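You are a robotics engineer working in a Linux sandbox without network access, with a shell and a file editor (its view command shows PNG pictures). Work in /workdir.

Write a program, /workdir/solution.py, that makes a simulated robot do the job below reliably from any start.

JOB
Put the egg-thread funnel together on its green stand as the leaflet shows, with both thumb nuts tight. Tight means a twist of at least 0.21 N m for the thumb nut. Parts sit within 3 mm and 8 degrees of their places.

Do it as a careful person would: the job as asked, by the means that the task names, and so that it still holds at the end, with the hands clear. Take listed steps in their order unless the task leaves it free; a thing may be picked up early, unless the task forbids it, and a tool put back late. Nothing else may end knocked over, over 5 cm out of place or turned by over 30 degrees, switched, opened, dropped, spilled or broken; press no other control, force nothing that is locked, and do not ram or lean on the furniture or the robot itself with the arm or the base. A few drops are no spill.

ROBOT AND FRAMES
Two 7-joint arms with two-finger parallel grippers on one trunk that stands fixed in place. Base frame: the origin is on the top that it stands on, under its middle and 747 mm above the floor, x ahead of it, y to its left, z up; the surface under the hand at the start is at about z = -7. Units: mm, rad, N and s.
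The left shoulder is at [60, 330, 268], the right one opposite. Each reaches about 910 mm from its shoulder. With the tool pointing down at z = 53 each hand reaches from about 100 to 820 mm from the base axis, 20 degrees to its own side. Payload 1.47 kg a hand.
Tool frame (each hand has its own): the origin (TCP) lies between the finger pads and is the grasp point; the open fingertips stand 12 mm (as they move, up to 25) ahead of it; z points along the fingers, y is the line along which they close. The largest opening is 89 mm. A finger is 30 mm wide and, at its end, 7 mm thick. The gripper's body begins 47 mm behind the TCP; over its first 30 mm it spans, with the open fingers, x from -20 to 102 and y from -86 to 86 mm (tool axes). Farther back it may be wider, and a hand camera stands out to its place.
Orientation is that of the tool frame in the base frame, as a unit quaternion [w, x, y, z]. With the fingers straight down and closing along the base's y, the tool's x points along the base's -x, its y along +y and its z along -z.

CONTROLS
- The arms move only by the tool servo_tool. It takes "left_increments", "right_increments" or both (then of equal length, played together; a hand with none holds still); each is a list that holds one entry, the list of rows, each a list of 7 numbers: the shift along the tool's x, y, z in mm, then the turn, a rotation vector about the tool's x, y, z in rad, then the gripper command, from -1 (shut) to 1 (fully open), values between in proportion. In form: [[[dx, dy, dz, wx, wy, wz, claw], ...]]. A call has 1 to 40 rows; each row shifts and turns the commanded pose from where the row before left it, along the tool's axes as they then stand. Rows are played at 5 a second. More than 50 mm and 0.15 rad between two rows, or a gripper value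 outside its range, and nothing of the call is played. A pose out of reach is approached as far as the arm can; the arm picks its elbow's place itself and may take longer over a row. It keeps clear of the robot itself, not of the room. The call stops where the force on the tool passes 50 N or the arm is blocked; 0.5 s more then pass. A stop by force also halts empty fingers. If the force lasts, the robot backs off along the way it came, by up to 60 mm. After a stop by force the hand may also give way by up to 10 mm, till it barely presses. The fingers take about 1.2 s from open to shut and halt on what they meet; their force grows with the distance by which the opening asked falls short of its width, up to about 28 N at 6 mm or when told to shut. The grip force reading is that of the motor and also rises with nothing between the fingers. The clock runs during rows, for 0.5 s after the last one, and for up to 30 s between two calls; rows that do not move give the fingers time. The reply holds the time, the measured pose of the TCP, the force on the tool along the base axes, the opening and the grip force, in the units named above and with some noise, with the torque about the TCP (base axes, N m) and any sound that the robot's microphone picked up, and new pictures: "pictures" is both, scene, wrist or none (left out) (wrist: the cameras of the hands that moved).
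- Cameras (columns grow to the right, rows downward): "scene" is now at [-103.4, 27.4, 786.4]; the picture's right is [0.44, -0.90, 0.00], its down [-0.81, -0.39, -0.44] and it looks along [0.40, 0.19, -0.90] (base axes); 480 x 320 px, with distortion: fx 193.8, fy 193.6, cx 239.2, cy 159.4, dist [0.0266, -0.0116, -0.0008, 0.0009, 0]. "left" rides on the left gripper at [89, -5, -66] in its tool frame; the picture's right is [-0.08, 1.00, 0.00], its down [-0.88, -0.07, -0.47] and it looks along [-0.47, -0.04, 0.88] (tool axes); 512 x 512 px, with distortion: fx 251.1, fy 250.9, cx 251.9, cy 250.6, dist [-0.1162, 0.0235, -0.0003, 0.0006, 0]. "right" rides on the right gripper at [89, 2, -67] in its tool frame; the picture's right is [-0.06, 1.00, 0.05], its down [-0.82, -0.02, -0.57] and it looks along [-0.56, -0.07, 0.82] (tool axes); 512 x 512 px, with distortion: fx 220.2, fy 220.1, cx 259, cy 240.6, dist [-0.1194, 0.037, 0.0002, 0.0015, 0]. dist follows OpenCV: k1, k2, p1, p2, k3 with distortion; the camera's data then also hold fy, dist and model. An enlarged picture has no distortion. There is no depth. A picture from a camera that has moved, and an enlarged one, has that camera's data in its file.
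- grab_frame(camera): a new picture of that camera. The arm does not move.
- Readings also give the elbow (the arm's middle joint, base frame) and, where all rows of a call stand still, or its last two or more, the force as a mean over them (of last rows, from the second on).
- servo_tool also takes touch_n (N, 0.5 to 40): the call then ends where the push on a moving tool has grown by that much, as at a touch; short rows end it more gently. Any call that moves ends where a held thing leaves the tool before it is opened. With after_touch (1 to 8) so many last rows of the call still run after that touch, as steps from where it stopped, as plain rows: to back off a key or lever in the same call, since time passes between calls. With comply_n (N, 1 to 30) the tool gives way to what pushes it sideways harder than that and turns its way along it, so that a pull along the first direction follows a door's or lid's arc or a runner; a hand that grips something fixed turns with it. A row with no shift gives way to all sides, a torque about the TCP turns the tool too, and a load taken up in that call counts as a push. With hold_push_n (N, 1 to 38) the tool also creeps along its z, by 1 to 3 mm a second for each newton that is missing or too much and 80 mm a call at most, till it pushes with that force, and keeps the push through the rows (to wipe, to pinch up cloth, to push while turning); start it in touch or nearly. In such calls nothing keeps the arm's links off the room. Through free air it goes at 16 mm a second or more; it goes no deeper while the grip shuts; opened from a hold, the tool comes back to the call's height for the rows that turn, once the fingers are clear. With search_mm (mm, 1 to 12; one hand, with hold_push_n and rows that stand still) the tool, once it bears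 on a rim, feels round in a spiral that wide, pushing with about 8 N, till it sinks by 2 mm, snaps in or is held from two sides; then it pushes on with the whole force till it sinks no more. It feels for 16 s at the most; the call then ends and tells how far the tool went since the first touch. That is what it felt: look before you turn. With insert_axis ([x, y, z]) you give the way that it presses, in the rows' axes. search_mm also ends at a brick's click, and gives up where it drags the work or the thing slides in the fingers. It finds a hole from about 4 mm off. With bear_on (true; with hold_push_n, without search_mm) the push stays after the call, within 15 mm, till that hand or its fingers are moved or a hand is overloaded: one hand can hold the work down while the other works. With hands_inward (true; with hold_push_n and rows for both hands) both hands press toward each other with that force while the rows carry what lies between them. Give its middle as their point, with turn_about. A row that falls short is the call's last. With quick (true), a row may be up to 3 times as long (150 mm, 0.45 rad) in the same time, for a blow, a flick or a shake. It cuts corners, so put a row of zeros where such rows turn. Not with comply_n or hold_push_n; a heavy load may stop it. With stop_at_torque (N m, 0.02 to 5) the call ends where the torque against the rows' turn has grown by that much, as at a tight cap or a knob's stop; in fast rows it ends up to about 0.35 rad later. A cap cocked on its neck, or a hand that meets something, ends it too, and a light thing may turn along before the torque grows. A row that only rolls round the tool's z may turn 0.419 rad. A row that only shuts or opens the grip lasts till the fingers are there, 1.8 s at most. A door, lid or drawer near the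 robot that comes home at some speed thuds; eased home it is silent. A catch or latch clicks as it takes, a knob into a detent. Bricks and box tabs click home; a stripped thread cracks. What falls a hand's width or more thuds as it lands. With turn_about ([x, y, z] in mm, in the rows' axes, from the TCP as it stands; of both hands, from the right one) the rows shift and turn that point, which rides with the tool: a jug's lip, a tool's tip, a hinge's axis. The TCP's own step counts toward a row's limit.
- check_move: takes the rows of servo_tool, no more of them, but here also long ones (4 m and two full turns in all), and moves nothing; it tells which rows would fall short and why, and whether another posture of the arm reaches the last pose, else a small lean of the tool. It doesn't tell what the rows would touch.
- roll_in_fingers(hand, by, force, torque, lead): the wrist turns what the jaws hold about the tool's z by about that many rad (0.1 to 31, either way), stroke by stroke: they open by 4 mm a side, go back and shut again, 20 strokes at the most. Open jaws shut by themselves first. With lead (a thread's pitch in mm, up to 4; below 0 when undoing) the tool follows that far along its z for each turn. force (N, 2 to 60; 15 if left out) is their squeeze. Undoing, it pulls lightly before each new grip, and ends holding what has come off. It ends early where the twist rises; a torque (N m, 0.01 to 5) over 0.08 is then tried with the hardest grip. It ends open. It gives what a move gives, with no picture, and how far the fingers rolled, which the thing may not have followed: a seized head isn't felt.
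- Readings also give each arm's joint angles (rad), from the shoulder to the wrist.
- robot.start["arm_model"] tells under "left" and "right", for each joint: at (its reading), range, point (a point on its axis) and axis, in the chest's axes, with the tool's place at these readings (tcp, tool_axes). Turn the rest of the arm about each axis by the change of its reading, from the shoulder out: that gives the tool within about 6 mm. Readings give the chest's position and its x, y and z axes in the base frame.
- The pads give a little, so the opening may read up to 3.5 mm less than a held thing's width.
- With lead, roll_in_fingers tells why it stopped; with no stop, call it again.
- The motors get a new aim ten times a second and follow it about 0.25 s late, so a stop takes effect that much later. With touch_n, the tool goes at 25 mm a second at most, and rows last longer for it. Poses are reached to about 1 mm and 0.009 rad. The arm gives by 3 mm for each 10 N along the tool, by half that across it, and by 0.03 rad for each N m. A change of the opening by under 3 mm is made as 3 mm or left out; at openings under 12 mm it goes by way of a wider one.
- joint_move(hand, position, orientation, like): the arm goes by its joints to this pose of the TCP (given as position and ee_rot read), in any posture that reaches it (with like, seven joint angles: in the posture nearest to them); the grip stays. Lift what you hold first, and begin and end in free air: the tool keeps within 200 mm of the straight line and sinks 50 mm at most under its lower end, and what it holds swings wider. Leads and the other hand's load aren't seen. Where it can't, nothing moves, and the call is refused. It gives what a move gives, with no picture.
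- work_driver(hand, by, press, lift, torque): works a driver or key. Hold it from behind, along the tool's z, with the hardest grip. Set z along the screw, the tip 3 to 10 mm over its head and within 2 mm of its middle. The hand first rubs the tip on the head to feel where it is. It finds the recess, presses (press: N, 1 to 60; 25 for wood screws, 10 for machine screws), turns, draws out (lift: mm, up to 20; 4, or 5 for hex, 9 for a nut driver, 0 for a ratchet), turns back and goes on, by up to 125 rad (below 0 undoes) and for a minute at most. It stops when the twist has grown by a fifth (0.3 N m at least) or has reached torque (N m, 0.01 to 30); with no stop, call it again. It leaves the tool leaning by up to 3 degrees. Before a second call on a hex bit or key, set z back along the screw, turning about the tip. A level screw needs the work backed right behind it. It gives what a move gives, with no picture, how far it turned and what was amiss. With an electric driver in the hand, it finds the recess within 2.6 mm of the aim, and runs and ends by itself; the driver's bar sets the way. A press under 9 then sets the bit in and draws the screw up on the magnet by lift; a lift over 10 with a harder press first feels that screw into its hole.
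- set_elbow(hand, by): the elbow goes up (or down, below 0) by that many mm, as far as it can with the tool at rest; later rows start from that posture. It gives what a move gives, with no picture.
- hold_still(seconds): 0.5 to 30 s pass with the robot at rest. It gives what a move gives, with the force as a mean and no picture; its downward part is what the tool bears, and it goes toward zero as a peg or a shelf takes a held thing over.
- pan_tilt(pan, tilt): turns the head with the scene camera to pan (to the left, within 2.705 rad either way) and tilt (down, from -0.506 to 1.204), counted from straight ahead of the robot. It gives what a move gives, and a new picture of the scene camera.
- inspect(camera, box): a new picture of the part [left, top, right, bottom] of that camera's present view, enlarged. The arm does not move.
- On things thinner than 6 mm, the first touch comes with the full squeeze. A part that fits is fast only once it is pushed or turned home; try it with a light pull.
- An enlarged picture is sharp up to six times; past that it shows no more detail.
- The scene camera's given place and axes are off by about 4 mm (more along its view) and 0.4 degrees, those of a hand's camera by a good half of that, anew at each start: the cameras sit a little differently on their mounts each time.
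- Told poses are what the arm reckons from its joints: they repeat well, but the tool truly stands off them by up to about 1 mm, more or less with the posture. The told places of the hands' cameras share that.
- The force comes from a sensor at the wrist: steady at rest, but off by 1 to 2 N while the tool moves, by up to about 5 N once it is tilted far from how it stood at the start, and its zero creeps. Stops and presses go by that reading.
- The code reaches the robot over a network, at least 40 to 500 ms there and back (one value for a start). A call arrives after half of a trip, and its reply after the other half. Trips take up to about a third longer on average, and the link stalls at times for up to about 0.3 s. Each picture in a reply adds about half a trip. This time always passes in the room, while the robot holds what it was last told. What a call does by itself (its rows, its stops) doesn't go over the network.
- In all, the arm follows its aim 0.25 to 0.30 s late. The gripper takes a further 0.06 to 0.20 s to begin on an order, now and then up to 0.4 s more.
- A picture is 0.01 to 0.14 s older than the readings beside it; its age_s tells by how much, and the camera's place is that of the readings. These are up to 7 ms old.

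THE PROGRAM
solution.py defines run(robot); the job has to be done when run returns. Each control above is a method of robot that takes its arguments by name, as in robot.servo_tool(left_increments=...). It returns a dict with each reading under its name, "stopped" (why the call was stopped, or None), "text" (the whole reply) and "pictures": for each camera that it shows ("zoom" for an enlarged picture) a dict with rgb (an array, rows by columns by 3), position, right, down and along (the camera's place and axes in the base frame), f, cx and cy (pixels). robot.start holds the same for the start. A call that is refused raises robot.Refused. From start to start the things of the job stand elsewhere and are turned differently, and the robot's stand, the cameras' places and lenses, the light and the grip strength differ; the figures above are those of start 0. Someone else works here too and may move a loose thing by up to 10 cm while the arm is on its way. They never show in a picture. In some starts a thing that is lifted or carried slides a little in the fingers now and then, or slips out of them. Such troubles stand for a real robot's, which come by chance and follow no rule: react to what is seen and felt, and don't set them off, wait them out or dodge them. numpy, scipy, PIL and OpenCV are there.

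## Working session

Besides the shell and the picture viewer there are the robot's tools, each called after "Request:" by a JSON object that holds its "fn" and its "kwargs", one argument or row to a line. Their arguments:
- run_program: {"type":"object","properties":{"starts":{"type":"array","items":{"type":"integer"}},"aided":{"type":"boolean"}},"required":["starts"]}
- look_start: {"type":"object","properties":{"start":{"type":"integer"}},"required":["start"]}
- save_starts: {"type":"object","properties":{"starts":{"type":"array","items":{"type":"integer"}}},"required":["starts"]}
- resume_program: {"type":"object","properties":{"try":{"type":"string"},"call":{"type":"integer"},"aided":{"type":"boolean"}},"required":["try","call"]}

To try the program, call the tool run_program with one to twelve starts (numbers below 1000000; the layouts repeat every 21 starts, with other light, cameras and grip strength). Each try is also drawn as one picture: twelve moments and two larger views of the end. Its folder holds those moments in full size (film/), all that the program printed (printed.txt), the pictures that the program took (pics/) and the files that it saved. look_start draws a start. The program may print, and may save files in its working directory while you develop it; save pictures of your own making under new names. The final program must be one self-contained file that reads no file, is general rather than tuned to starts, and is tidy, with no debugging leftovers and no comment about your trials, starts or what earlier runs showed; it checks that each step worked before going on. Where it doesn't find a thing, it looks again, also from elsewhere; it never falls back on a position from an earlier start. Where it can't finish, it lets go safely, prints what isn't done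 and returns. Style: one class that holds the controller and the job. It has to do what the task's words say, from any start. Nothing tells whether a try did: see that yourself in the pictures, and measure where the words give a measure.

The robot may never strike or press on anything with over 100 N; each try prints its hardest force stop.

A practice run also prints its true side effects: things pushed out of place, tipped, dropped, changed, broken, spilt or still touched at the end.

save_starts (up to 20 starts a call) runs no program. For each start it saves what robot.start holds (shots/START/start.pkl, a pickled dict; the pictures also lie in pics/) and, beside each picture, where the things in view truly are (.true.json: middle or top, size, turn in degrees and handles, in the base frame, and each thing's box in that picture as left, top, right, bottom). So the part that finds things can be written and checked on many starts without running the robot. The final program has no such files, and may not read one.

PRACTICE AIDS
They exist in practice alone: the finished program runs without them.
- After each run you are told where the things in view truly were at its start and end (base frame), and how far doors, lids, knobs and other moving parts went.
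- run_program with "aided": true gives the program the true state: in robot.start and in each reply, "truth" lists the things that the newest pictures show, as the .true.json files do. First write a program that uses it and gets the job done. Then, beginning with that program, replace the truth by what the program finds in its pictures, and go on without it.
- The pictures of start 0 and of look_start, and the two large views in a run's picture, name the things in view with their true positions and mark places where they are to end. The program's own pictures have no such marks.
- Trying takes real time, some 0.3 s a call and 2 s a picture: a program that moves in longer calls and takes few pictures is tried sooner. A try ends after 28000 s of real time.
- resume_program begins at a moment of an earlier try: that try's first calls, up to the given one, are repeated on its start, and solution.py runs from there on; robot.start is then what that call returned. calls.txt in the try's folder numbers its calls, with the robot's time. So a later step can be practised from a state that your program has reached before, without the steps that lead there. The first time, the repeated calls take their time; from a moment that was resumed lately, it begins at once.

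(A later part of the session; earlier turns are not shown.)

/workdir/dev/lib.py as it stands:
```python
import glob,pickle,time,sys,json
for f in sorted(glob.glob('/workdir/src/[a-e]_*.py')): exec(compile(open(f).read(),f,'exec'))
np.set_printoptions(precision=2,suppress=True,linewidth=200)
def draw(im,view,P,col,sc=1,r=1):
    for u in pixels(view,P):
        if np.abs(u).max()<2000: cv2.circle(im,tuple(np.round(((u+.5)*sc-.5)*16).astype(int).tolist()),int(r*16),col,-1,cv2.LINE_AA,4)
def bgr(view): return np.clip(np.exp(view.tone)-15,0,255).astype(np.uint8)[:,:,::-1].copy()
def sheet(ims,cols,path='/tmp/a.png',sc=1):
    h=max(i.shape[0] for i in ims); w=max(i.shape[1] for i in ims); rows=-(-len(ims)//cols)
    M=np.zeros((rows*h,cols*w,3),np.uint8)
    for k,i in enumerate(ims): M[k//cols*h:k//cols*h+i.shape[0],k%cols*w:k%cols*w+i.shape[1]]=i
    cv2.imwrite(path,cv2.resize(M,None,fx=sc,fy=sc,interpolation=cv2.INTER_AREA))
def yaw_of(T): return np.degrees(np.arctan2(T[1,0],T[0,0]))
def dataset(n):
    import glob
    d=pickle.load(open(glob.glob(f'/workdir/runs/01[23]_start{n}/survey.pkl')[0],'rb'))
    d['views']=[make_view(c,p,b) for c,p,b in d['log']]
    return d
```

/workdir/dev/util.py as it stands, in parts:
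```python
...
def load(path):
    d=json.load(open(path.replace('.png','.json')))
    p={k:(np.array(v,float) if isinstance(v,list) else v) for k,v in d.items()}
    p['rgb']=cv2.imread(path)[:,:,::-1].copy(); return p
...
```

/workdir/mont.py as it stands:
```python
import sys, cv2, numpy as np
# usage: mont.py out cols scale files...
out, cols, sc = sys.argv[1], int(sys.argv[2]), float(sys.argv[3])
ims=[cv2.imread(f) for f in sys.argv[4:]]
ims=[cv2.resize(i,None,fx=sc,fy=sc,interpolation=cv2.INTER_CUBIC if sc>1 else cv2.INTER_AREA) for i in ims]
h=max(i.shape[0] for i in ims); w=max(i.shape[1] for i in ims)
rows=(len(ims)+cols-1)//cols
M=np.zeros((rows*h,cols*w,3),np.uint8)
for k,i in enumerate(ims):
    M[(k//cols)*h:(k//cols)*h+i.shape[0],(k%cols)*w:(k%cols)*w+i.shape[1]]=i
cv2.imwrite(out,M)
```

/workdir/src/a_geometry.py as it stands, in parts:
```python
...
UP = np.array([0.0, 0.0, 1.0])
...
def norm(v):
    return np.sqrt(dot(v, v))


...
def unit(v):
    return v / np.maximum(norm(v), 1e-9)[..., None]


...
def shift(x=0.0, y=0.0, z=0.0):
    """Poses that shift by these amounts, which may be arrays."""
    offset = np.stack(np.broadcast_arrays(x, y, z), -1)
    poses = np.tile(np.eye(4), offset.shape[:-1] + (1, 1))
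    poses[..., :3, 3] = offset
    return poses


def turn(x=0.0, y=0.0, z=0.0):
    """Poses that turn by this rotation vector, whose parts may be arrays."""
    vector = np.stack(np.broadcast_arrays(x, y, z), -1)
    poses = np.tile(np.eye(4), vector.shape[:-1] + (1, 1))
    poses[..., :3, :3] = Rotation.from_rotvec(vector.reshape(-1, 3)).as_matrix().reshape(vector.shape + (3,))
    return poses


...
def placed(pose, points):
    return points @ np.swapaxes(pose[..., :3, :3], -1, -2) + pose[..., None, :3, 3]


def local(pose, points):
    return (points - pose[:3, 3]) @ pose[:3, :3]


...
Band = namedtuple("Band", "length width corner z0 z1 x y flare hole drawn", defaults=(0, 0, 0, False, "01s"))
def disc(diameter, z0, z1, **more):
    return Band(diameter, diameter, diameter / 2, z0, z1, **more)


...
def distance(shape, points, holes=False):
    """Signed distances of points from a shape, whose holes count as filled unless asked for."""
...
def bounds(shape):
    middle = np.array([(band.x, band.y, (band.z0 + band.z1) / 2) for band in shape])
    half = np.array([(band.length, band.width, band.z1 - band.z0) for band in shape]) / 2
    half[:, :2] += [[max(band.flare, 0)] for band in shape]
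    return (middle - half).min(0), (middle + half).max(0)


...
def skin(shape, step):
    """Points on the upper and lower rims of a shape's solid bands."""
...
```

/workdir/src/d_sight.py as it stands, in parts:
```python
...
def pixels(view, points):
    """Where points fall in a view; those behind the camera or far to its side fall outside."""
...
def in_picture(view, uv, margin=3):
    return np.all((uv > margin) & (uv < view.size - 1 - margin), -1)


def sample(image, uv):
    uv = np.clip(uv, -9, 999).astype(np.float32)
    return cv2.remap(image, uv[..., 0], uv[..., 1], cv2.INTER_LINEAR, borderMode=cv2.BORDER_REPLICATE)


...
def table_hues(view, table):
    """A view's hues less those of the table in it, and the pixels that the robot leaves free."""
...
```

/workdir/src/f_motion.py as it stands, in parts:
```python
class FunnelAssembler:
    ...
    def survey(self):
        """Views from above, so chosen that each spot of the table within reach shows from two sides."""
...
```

View /tmp/a.png

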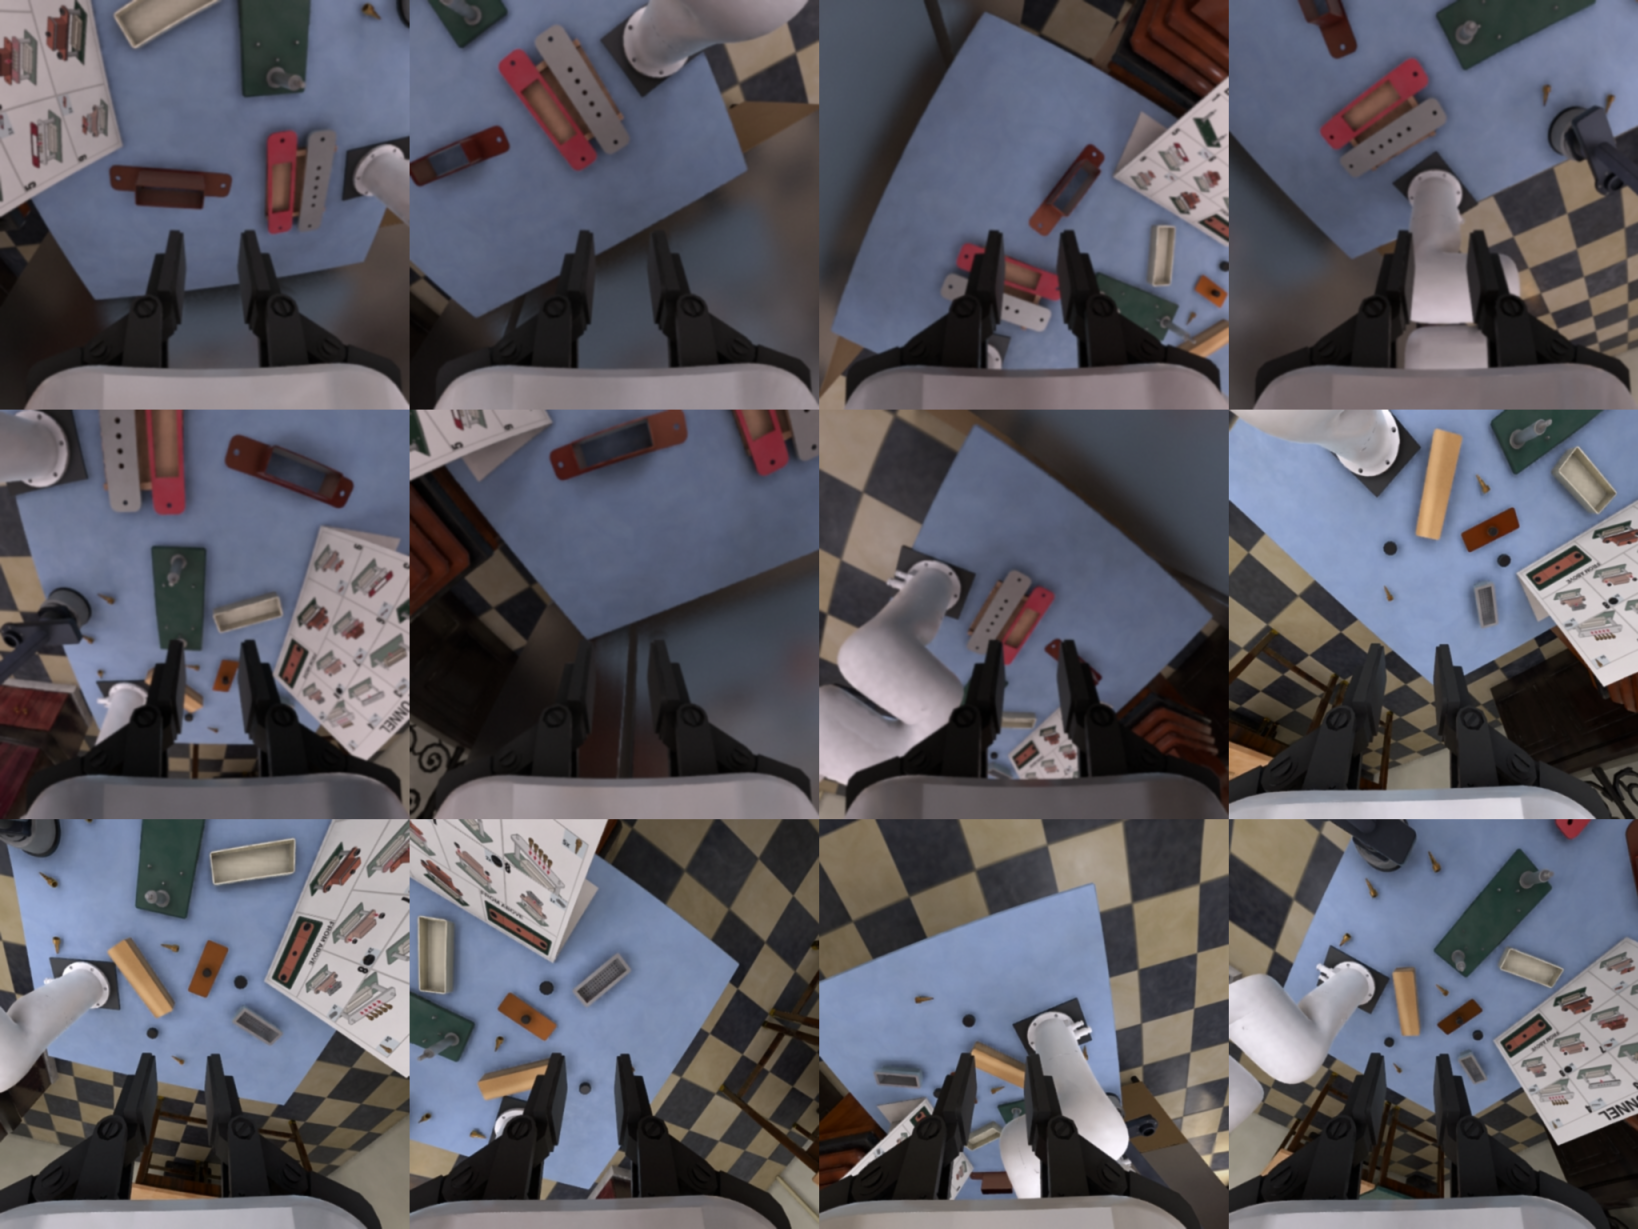

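```bash
cd /workdir && cat > src/c_things.py <<'EOF'
# The things: each has its origin in the middle of its underside and its length along x

Kind = namedtuple("Kind", "name shape colour grain rests")
STUDS, SPOUT_HOLES = (-106, 106), (-46, -23, 0, 23, 46)
PINS = (55, 31), (55, -31), (-55, 31), (-55, -31), (79, 0), (-79, 0)


def strip(thickness):
    return [Band(244, 56, 15, 0, thickness)] + [disc(9, 0, thickness, x=x, hole=True) for x in STUDS]


def post(x):
    return [disc(32, 15, 18.5, x=x), disc(20, 18.5, 94, x=x), disc(20, 94, 95, x=x, flare=-1, drawn=""),
            disc(8, 95, 116.8, x=x, drawn="s"), disc(8, 116.8, 118, x=x, flare=-1.2, drawn="1")]


def pin(x, y):
    return [disc(6, 15, 19, x=x, y=y, drawn="s"), disc(6, 19, 23, x=x, y=y, flare=-1.6, drawn="1")]


FLAT, UPSIDE_DOWN = shift(), turn(x=np.pi)
TABLE = Kind("table", [Band(820, 1290, 0, -30, 0)], "table", 30, [FLAT])
LEAFLET = Kind("leaflet", [Band(420, 297, 0, -1, 0, drawn="1"), Band(416, 150, 0, -60, 0, drawn=""),
                           Band(416, 80, 0, -130, 0, y=-40, drawn="")], "white", 24, [shift(z=132.5) @ turn(x=1.103)])
STAND = Kind("stand", [Band(270, 110, 5, 4.5, 8.5), Band(266, 106, 4, 0, 15, drawn="")]
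             + [band for x in STUDS for band in post(x)] + [band for place in PINS for band in pin(*place)],
             "green", 12, [FLAT])
RACK = Kind("spout rack", [Band(192, 52, 2, 0, 36)], "wood", 12, [FLAT, shift(z=26) @ turn(x=np.pi / 2)])
REST = Kind("plate rest", [Band(162, 140, 0, 0, 18, drawn="")], "wood", 12, [FLAT])
PAN = Kind("drip pan", [Band(150, 54, 5, 0, 26), Band(145, 49, 0, 2.5, 26, hole=True, drawn="1")], "cream", 9, [FLAT])
PLATE = Kind("spout plate", strip(8) + [disc(9.4, 0, 8, x=x, hole=True) for x in SPOUT_HOLES], "grey", 9,
             [shift(z=18), FLAT])
GASKET = Kind("gasket", strip(4) + [Band(120, 40, 0, 0, 4, hole=True)], "red", 9, [shift(z=18), FLAT])
FUNNEL = Kind("funnel", strip(2) + [Band(125, 45, 3, 2, 60), Band(120, 40, 0, 0, 60, hole=True)], "copper", 9, [FLAT])
SIEVE = Kind("sieve", [Band(117, 37, 3, 0, 25, drawn="0"), Band(130, 50, 5, 25, 36),
                       Band(114, 34, 0, 2, 36, hole=True, drawn="1")], "steel", 9, [FLAT])
LID = Kind("lid", [Band(112, 32, 2, 0, 7, drawn=""), Band(130, 50, 5, 7, 10), disc(20, 10, 29, drawn="s"),
                   disc(20, 29, 32, flare=-3)], "brown", 9, [FLAT])
NUT = Kind("thumb nut", [disc(18, 0, 7, drawn="0s"), disc(29, 7, 18.5), disc(29, 18.5, 20, flare=-1.5, drawn="")],
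           "black", 6, [FLAT])
SPOUT = Kind("spout", [disc(3.2, 0, 21, flare=2.8, drawn="0s"), disc(8.8, 21, 30, drawn="s"), disc(16, 30, 41),
                       disc(11, 32, 41, hole=True, drawn="1")], "brass", 4.5,
             [shift(-20, 0, 1.7) @ turn(y=1.385)])

MAST = [disc(110, -20, 65), Band(200, 64, 5, 60, 115, x=-12), disc(50, 110, 900, x=-40)]
MAST_BALLS = np.array([(0, 0, 15, 55), (50, 0, 95, 36), (0, 0, 90, 40)] + [(-40, 0, z, 30) for z in range(120, 700, 40)], float)
ARM_FOOT = [disc(126, -20, 12)]
WALLS = [Band(3000, 1000, 0, -1000, 2000, y=1145), Band(1000, 3000, 0, -1000, 2000, x=930)]
GROUND = [Band(4000, 4000, 0, -1000, 0)]
TALLEST = 275


EOF
cat >> dev/lib.py <<'EOF'
NAMES={'drip pan':PAN,'spout plate':PLATE,'gasket':GASKET,'copper funnel':FUNNEL,'brass spout':SPOUT,'yolk sieve':SIEVE,'funnel lid':LID,'thumb nut':NUT,'funnel stand':STAND,'leaflet':LEAFLET,'spout rack':RACK,'plate rest':REST}
def true_level(truth): return np.mean([t['foot_top_z'][0] for t in truth if t['name'] in('drip pan','copper funnel','yolk sieve','funnel lid','thumb nut','funnel stand')])
def true_pose(t,level):
    k=NAMES[t['name']]; c=t['centre']; Z=turn(z=np.radians(t['yaw']))
    if k is LEAFLET: return shift(c[0],c[1],level)@Z@shift(0,-29.5)@k.rests[0]
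    if k is SPOUT: return shift(*c)@shift(z=-20.5)
    if k is RACK and 45<t['tilt']<135: return shift(*c)@Z@turn(x=np.pi/2)@shift(z=-18)
    return shift(c[0],c[1],level+18*(k in(PLATE,GASKET)))@Z
EOF
cat > dev/t6.py <<'EOF'
exec(open('/workdir/dev/lib.py').read())
# colour samples
S={}
def add(n,s,c,h):
    if len(h): S.setdefault(n,[]).append((s,c,h))
for s in range(20):
    d=dataset(s); lv=true_level(d['truth']); T=d['table']@shift(z=lv)
    th=[(NAMES[t['name']],true_pose(t,lv),t) for t in d['truth']]
    for v in d['views'][2:]:
        hue,free=table_hues(v,T); eye=v.eye[:3,3]
        def get(P,skip=None):
            uv=pixels(v,P); ok=in_picture(v,uv)&(sample(free,uv[None])[0]>.99)&(unit(eye-P)[:,2]>.6)
            for k,W,t in th:
                if t is skip or k in(SPOUT,) or not ok.any(): continue
                R=P[:,None]+unit(eye-P)[:,None]*np.arange(3,330,6)[:,None]
                ok&=~(distance(k.shape,local(W,R))<1).any(1)
            return sample(hue,uv[None])[0][ok]
        rng=np.random.default_rng(0)
        for k,W,t in th:
            if k is SPOUT: P=np.array([t['centre']])+[0,0,2.]+rng.uniform(-1,1,(3,3))
            elif k is NUT: P=placed(W,np.c_[rng.uniform(-8,8,(10,2)),np.full(10,20)])
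            elif k is LEAFLET: P=placed(W,np.c_[rng.uniform(-1,1,(30,2))*[190,130],np.zeros(30)])
            elif k is REST: continue
            else:
                lo,hi=bounds(k.shape); Q=rng.uniform(lo+[4,4,0],hi-[4,4,0],(60,3)); Q[:,2]=0
                z=np.arange(0,hi[2]+1,1.); D=distance(k.shape,Q[:,None]+z[:,None]*UP,True)<=0.01
                Q[:,2]=(D*z).max(1); Q=Q[D.any(1)&(distance(k.shape,Q-.9*UP,True)<-.5)]; P=placed(W,Q)
                if k is GASKET: P=P[np.abs(Q[:,0])>66]
            if len(P): add(k.name,s,v.camera,get(P,t))
        P=placed(T,np.c_[rng.uniform(-1,1,(100,2))*[390,620],np.zeros(100)]); P=P[np.min([norm((P-[60,y,0])[:,:2]) for y in(330,-330,0)],0)>130]
        add('table',s,v.camera,get(P))
pickle.dump(S,open('/tmp/colours.pkl','wb'))
for n,L in S.items():
    H=np.vstack([h for _,_,h in L]); print('%-12s'%n,len(H),*np.percentile(H,[5,50,95],0))
EOF
time python dev/t6.py
```

```text
spout plate  6689 [-0.37  0.2  -0.11] [-0.09  0.29 -0.05] [0.19 0.4  0.02]
gasket       2979 [-0.87  0.91 -0.76] [-0.6   1.27 -0.44] [-0.37  1.76 -0.14]
funnel       3613 [-1.25  0.51 -0.31] [-0.88  1.13 -0.12] [-0.4   1.72  0.02]
spout        2150 [-0.83  0.21 -0.02] [-0.5   0.61  0.05] [-0.18  1.03  0.18]
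sieve        1812 [-0.52  0.15 -0.11] [-0.15  0.27 -0.05] [0.1  0.35 0.02]
lid          8984 [-1.29  0.46 -0.24] [-0.83  1.2  -0.07] [-0.32  1.63  0.13]
leaflet      2356 [-0.99  0.21 -0.13] [ 0.16  0.3  -0.04] [0.43 0.92 0.07]
spout rack   8753 [-0.51  0.6  -0.05] [-0.12  0.84  0.01] [0.09 1.02 0.09]
stand        9503 [-0.97 -0.04 -0.02] [-0.75  0.08  0.14] [-0.28  0.22  0.25]
table        6869 [-0.29 -0.02 -0.02] [ 0.01 -0.    0.  ] [0.15 0.13 0.01]
thumb nut    2572 [-1.39  0.07 -0.1 ] [-1.1   0.25 -0.04] [-0.54  0.37  0.01]
real	0m20.689s
user	0m36.878s
sys	0m3.381s
```

```bash
cd /workdir && python - <<'EOF'
s=open('dev/t6.py').read()
s=s.replace("            elif k is REST: continue\n","            elif k is REST: continue\n            elif k in(PAN,SIEVE):\n                lo,hi=bounds(k.shape); Q=rng.uniform(lo+[3,3,0],hi-[3,3,0],(60,3)); Q[:,2]=hi[2]; P=placed(W,Q)\n")
s+='''
cols=dict(zip(['spout plate','gasket','funnel','spout','sieve','lid','leaflet','spout rack','stand','table','thumb nut','drip pan'],[(128,128,128),(0,0,255),(30,60,140),(0,170,170),(200,0,200),(0,140,255),(200,200,0),(120,200,240),(0,140,0),(255,0,0),(0,0,0),(0,255,0)]))
ims=[np.full((700,800,3),255,np.uint8) for _ in range(2)]
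for n,L in S.items():
    for s,c,h in L:
        if len(h)<2: continue
        m=np.median(h,0)
        cv2.circle(ims[0],(int(80+m[1]*330),int(160-m[0]*300)),2,cols[n],-1); cv2.circle(ims[1],(int(80+m[1]*330),int(230-m[2]*500)),2,cols[n],-1)
for i,n in enumerate(cols): cv2.putText(ims[1],n,(10,400+22*i),0,.6,cols[n],2)
sheet(ims,2)
'''
open('dev/t6.py','w').write(s)
EOF
python dev/t6.py | grep -E "pan|sieve"
```

```text
drip pan     8232 [-0.45  0.31 -0.07] [-0.06  0.42 -0.02] [0.21 0.51 0.07]
sieve        8481 [-0.82  0.18 -0.11] [-0.46  0.26 -0.05] [-0.01  0.35  0.02]
```

View /tmp/a.png

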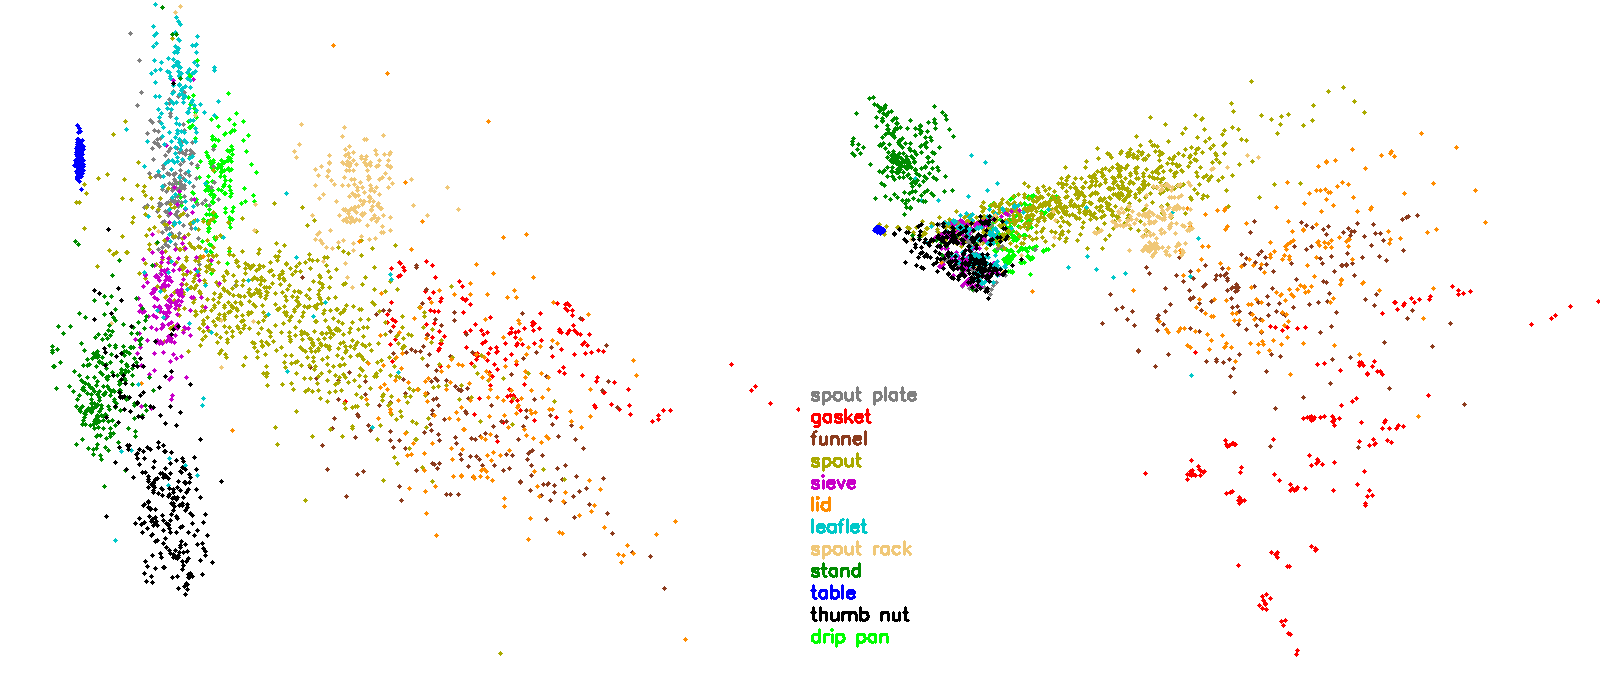

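```bash
cd /workdir && ls runs/010_start1/pics | grep png | tr '\n' ' '; python mont.py /tmp/a.png 3 1 runs/004_start1/pics/013_zoom.png runs/004_start1/pics/014_zoom.png runs/008_start1/pics/047_zoom.png runs/008_start1/pics/051_zoom.png runs/010_start1/film/*06*.png runs/010_start1/film/*11*.png; ls runs/010_start1/film
```

```text
000_left.png 000_right.png 000_scene.png 040_right.png 041_zoom.png 046_right.png 047_zoom.png 062_left.png 063_zoom.png 068_left.png 069_zoom.png 085_right.png 086_zoom.png 091_right.png 092_zoom.png 106_left.png 108_zoom.png 112_left.png 113_zoom.png 126_left.png 127_zoom.png 132_left.png 133_zoom.png 147_right.png 148_zoom.png 153_right.png 154_zoom.png 157_right.png 158_zoom.png 160_right.png 161_zoom.png 174_right.png 175_zoom.png 179_right.png 180_zoom.png 192_right.png 193_zoom.png 197_right.png 198_zoom.png 00_0s.png
01_18s.png
02_36s.png
03_53s.png
04_72s.png
05_89s.png
06_110s.png
07_130s.png
08_153s.png
09_171s.png
10_309s.png
11_345s.png
```

View /tmp/a.png

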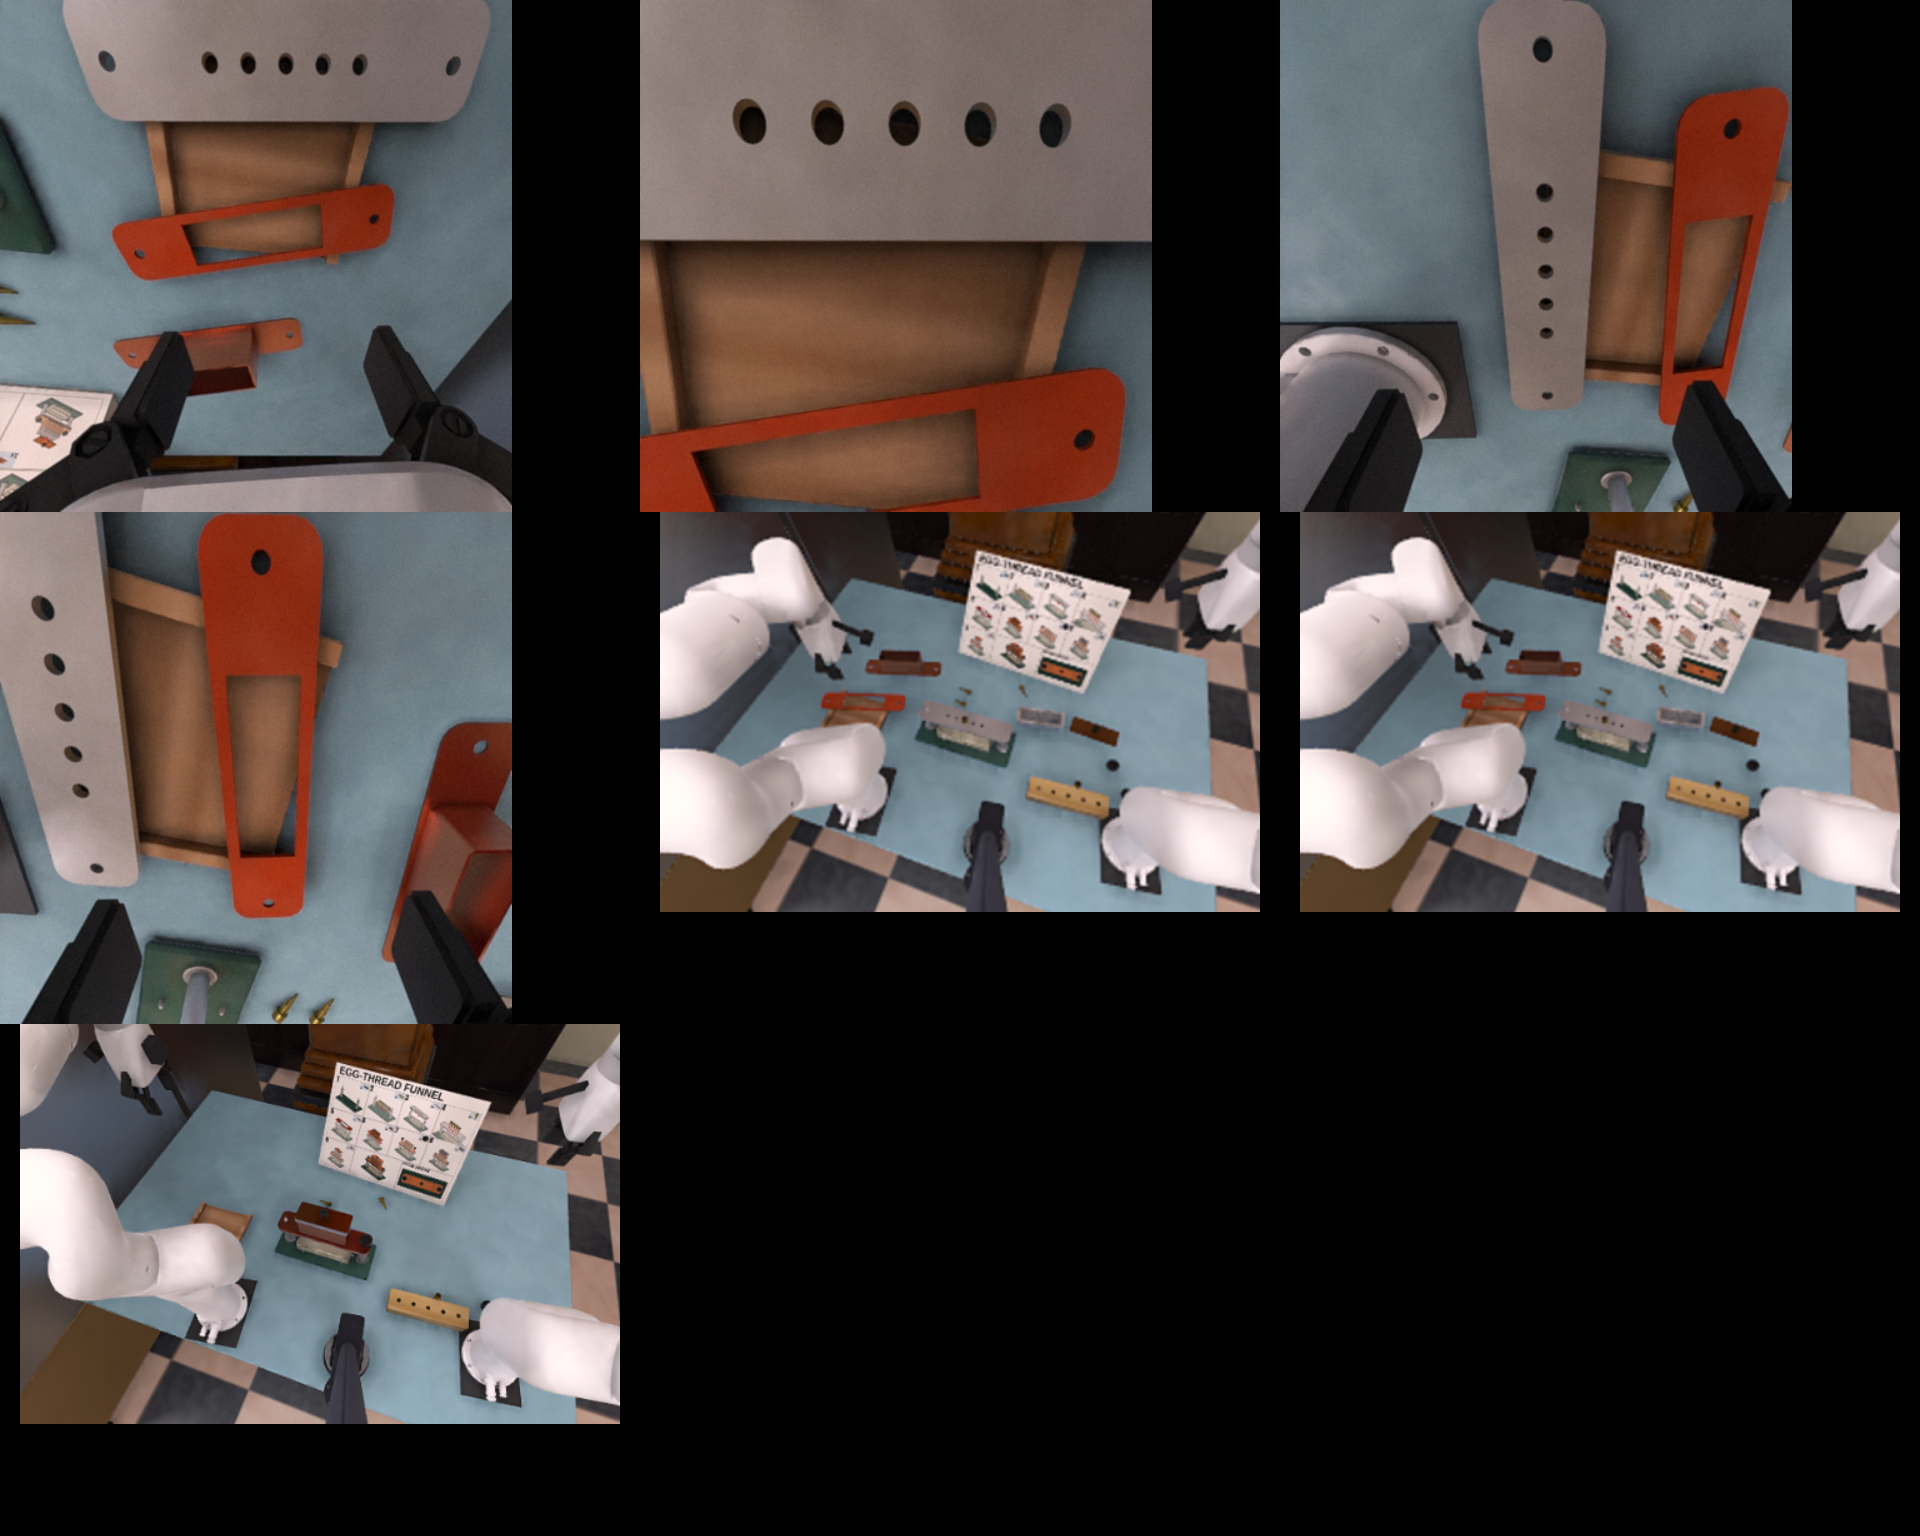

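```bash
cd /workdir && cat > /tmp/t.py <<'EOF'
exec(open('/workdir/dev/lib.py').read())
import sys
def crop(v,c,rad,shapes,size=400):
    u=pixels(v,np.array([c]))[0]; k=rad*v.focal[0]/norm(v.eye[:3,3]-c); sc=size/(2*k)
    M=np.array([[sc,0,size/2-u[0]*sc],[0,sc,size/2-u[1]*sc]]); im=cv2.warpAffine(np.clip(bgr(v)*1.5,0,255).astype(np.uint8),M,(size,size),flags=cv2.INTER_CUBIC)
    for sh,T in shapes:
        for p in pixels(v,placed(T,skin(sh,8))): 
            q=M@np.r_[p,1]
            if np.abs(q).max()<2000: cv2.circle(im,(int(q[0]),int(q[1])),1,(0,255,255),-1)
    return im
MAST=[disc(110, -5, 45), Band(140, 56, 5, 45, 100, x=15), Band(50,40,5, 100, 400, x=-40)]
FOOT=[disc(126,0,12),Band(170,130,0,-1,0,x=-10),Band(50,50,0,20,55,x=-75)]
ims=[];fs=[]
for s in (1,3,6,9,10,14,18):
    d=dataset(s)
    for v in d['views'][2:]:
        for c,L,sh in ((np.array([0,0,60.]),ims,[(MAST,shift())]),(np.array([50,-330,10.]),fs,[(FOOT,shift(60,-330))])):
            u=pixels(v,c[None])[0]
            if 60<u[0]<450 and 50<u[1]<260 and norm(v.eye[:3,3]-c)<600: L.append((np.arctan2(*(v.eye[:3,3]-c)[1::-1]),crop(v,c,150,sh)))
ims.sort(key=lambda a:a[0]); fs.sort(key=lambda a:a[0]); print(len(ims),len(fs))
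sheet([ims[int(i)][1] for i in np.linspace(0,len(ims)-1,8)]+[fs[int(i)][1] for i in np.linspace(0,len(fs)-1,4)],4)
EOF
python /tmp/t.py
```

```text
14 21
```

View /tmp/a.png

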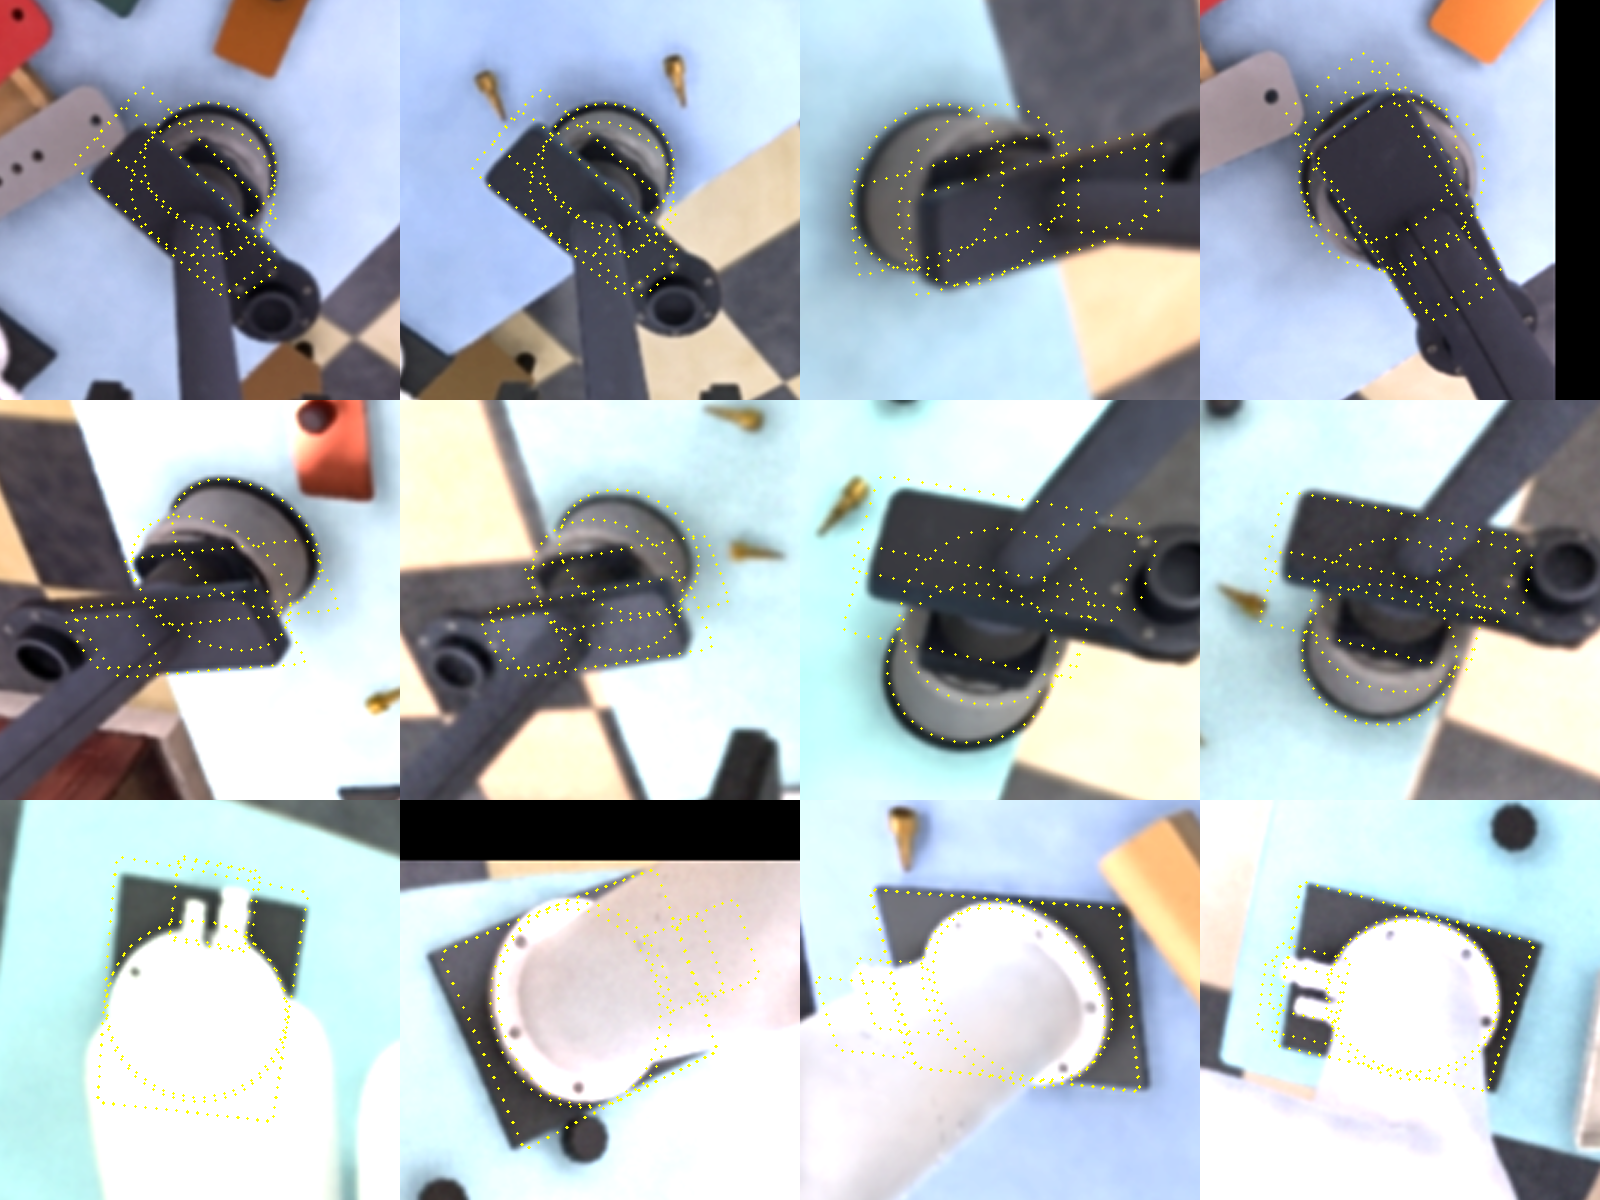

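```bash
cd /workdir && cat >> dev/lib.py <<'EOF'
def crop(v,c,rad,shapes=(),size=400,gain=1.2,pts=()):
    c=np.array(c,float); u=pixels(v,c[None])[0]; k=rad*v.focal[0]/norm(v.eye[:3,3]-c); sc=size/(2*k)
    M=np.array([[sc,0,size/2-u[0]*sc],[0,sc,size/2-u[1]*sc]]); im=cv2.warpAffine(np.clip(bgr(v)*gain,0,255).astype(np.uint8),M,(size,size),flags=cv2.INTER_CUBIC)
    for P,col in [(placed(T,skin(sh,8)),(0,255,255)) for sh,T in shapes]+list(pts):
        for p in pixels(v,P):
            q=M@np.r_[p,1]
            if np.abs(q).max()<2000: cv2.circle(im,(int(q[0]*16),int(q[1]*16)),16,col,-1,cv2.LINE_AA,4)
    return im
EOF
cat > /tmp/t.py <<'EOF'
exec(open('/workdir/dev/lib.py').read())
ims=[]
for s in (1,10):
    d=dataset(s); L=[]
    for t in d['truth']:
        if 'rack' in t['name']: print(t)
        if t['name']=='brass spout' and t['tilt']!=79:
            print(t); c=np.array(t['centre'])
            for v in d['views'][2:]:
                u=pixels(v,c[None])[0]
                if 20<u[0]<490 and 20<u[1]<280: L.append((norm(v.eye[:3,3]-c),crop(v,c,60,size=300)))
    L.sort(key=lambda a:a[0]); ims+=[l[1] for l in (L*2)[:5]]
sheet(ims,5)
for s in range(20):
    d=pickle.load(open(glob.glob(f'/workdir/runs/01[23]_start{s}/survey.pkl')[0],'rb'))
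    print(s,[(t['name'],t['tilt']) for t in d['truth'] if t['tilt'] not in (0,79)],end='; ')
EOF
python /tmp/t.py
```

```text
{'name': 'brass spout', 'centre': [171.0, -200.0, 21.0], 'size': [16.0, 16.0, 41.0], 'yaw': 96.0, 'tilt': 10, 'foot_top_z': [0.0, 43.0]}
{'name': 'spout rack', 'centre': [141.0, -180.0, 14.0], 'size': [192.0, 52.0, 36.0], 'yaw': -94.0, 'tilt': 0, 'foot_top_z': [-4.0, 32.0]}
{'name': 'brass spout', 'centre': [242.0, -513.0, 16.0], 'size': [16.0, 16.0, 41.0], 'yaw': 34.0, 'tilt': 9, 'foot_top_z': [-6.0, 38.0]}
{'name': 'spout rack', 'centre': [236.0, -412.0, 8.0], 'size': [192.0, 52.0, 36.0], 'yaw': -82.0, 'tilt': 0, 'foot_top_z': [-10.0, 26.0]}
0 []; 1 [('brass spout', 10)]; 2 []; 3 []; 4 [('brass spout', 78)]; 5 []; 6 [('spout rack', 180)]; 7 []; 8 [('spout rack', 90)]; 9 []; 10 [('brass spout', 9)]; 11 []; 12 [('spout rack', 90)]; 13 []; 14 []; 15 []; 16 [('spout rack', 90)]; 17 []; 18 []; 19 []; 
```

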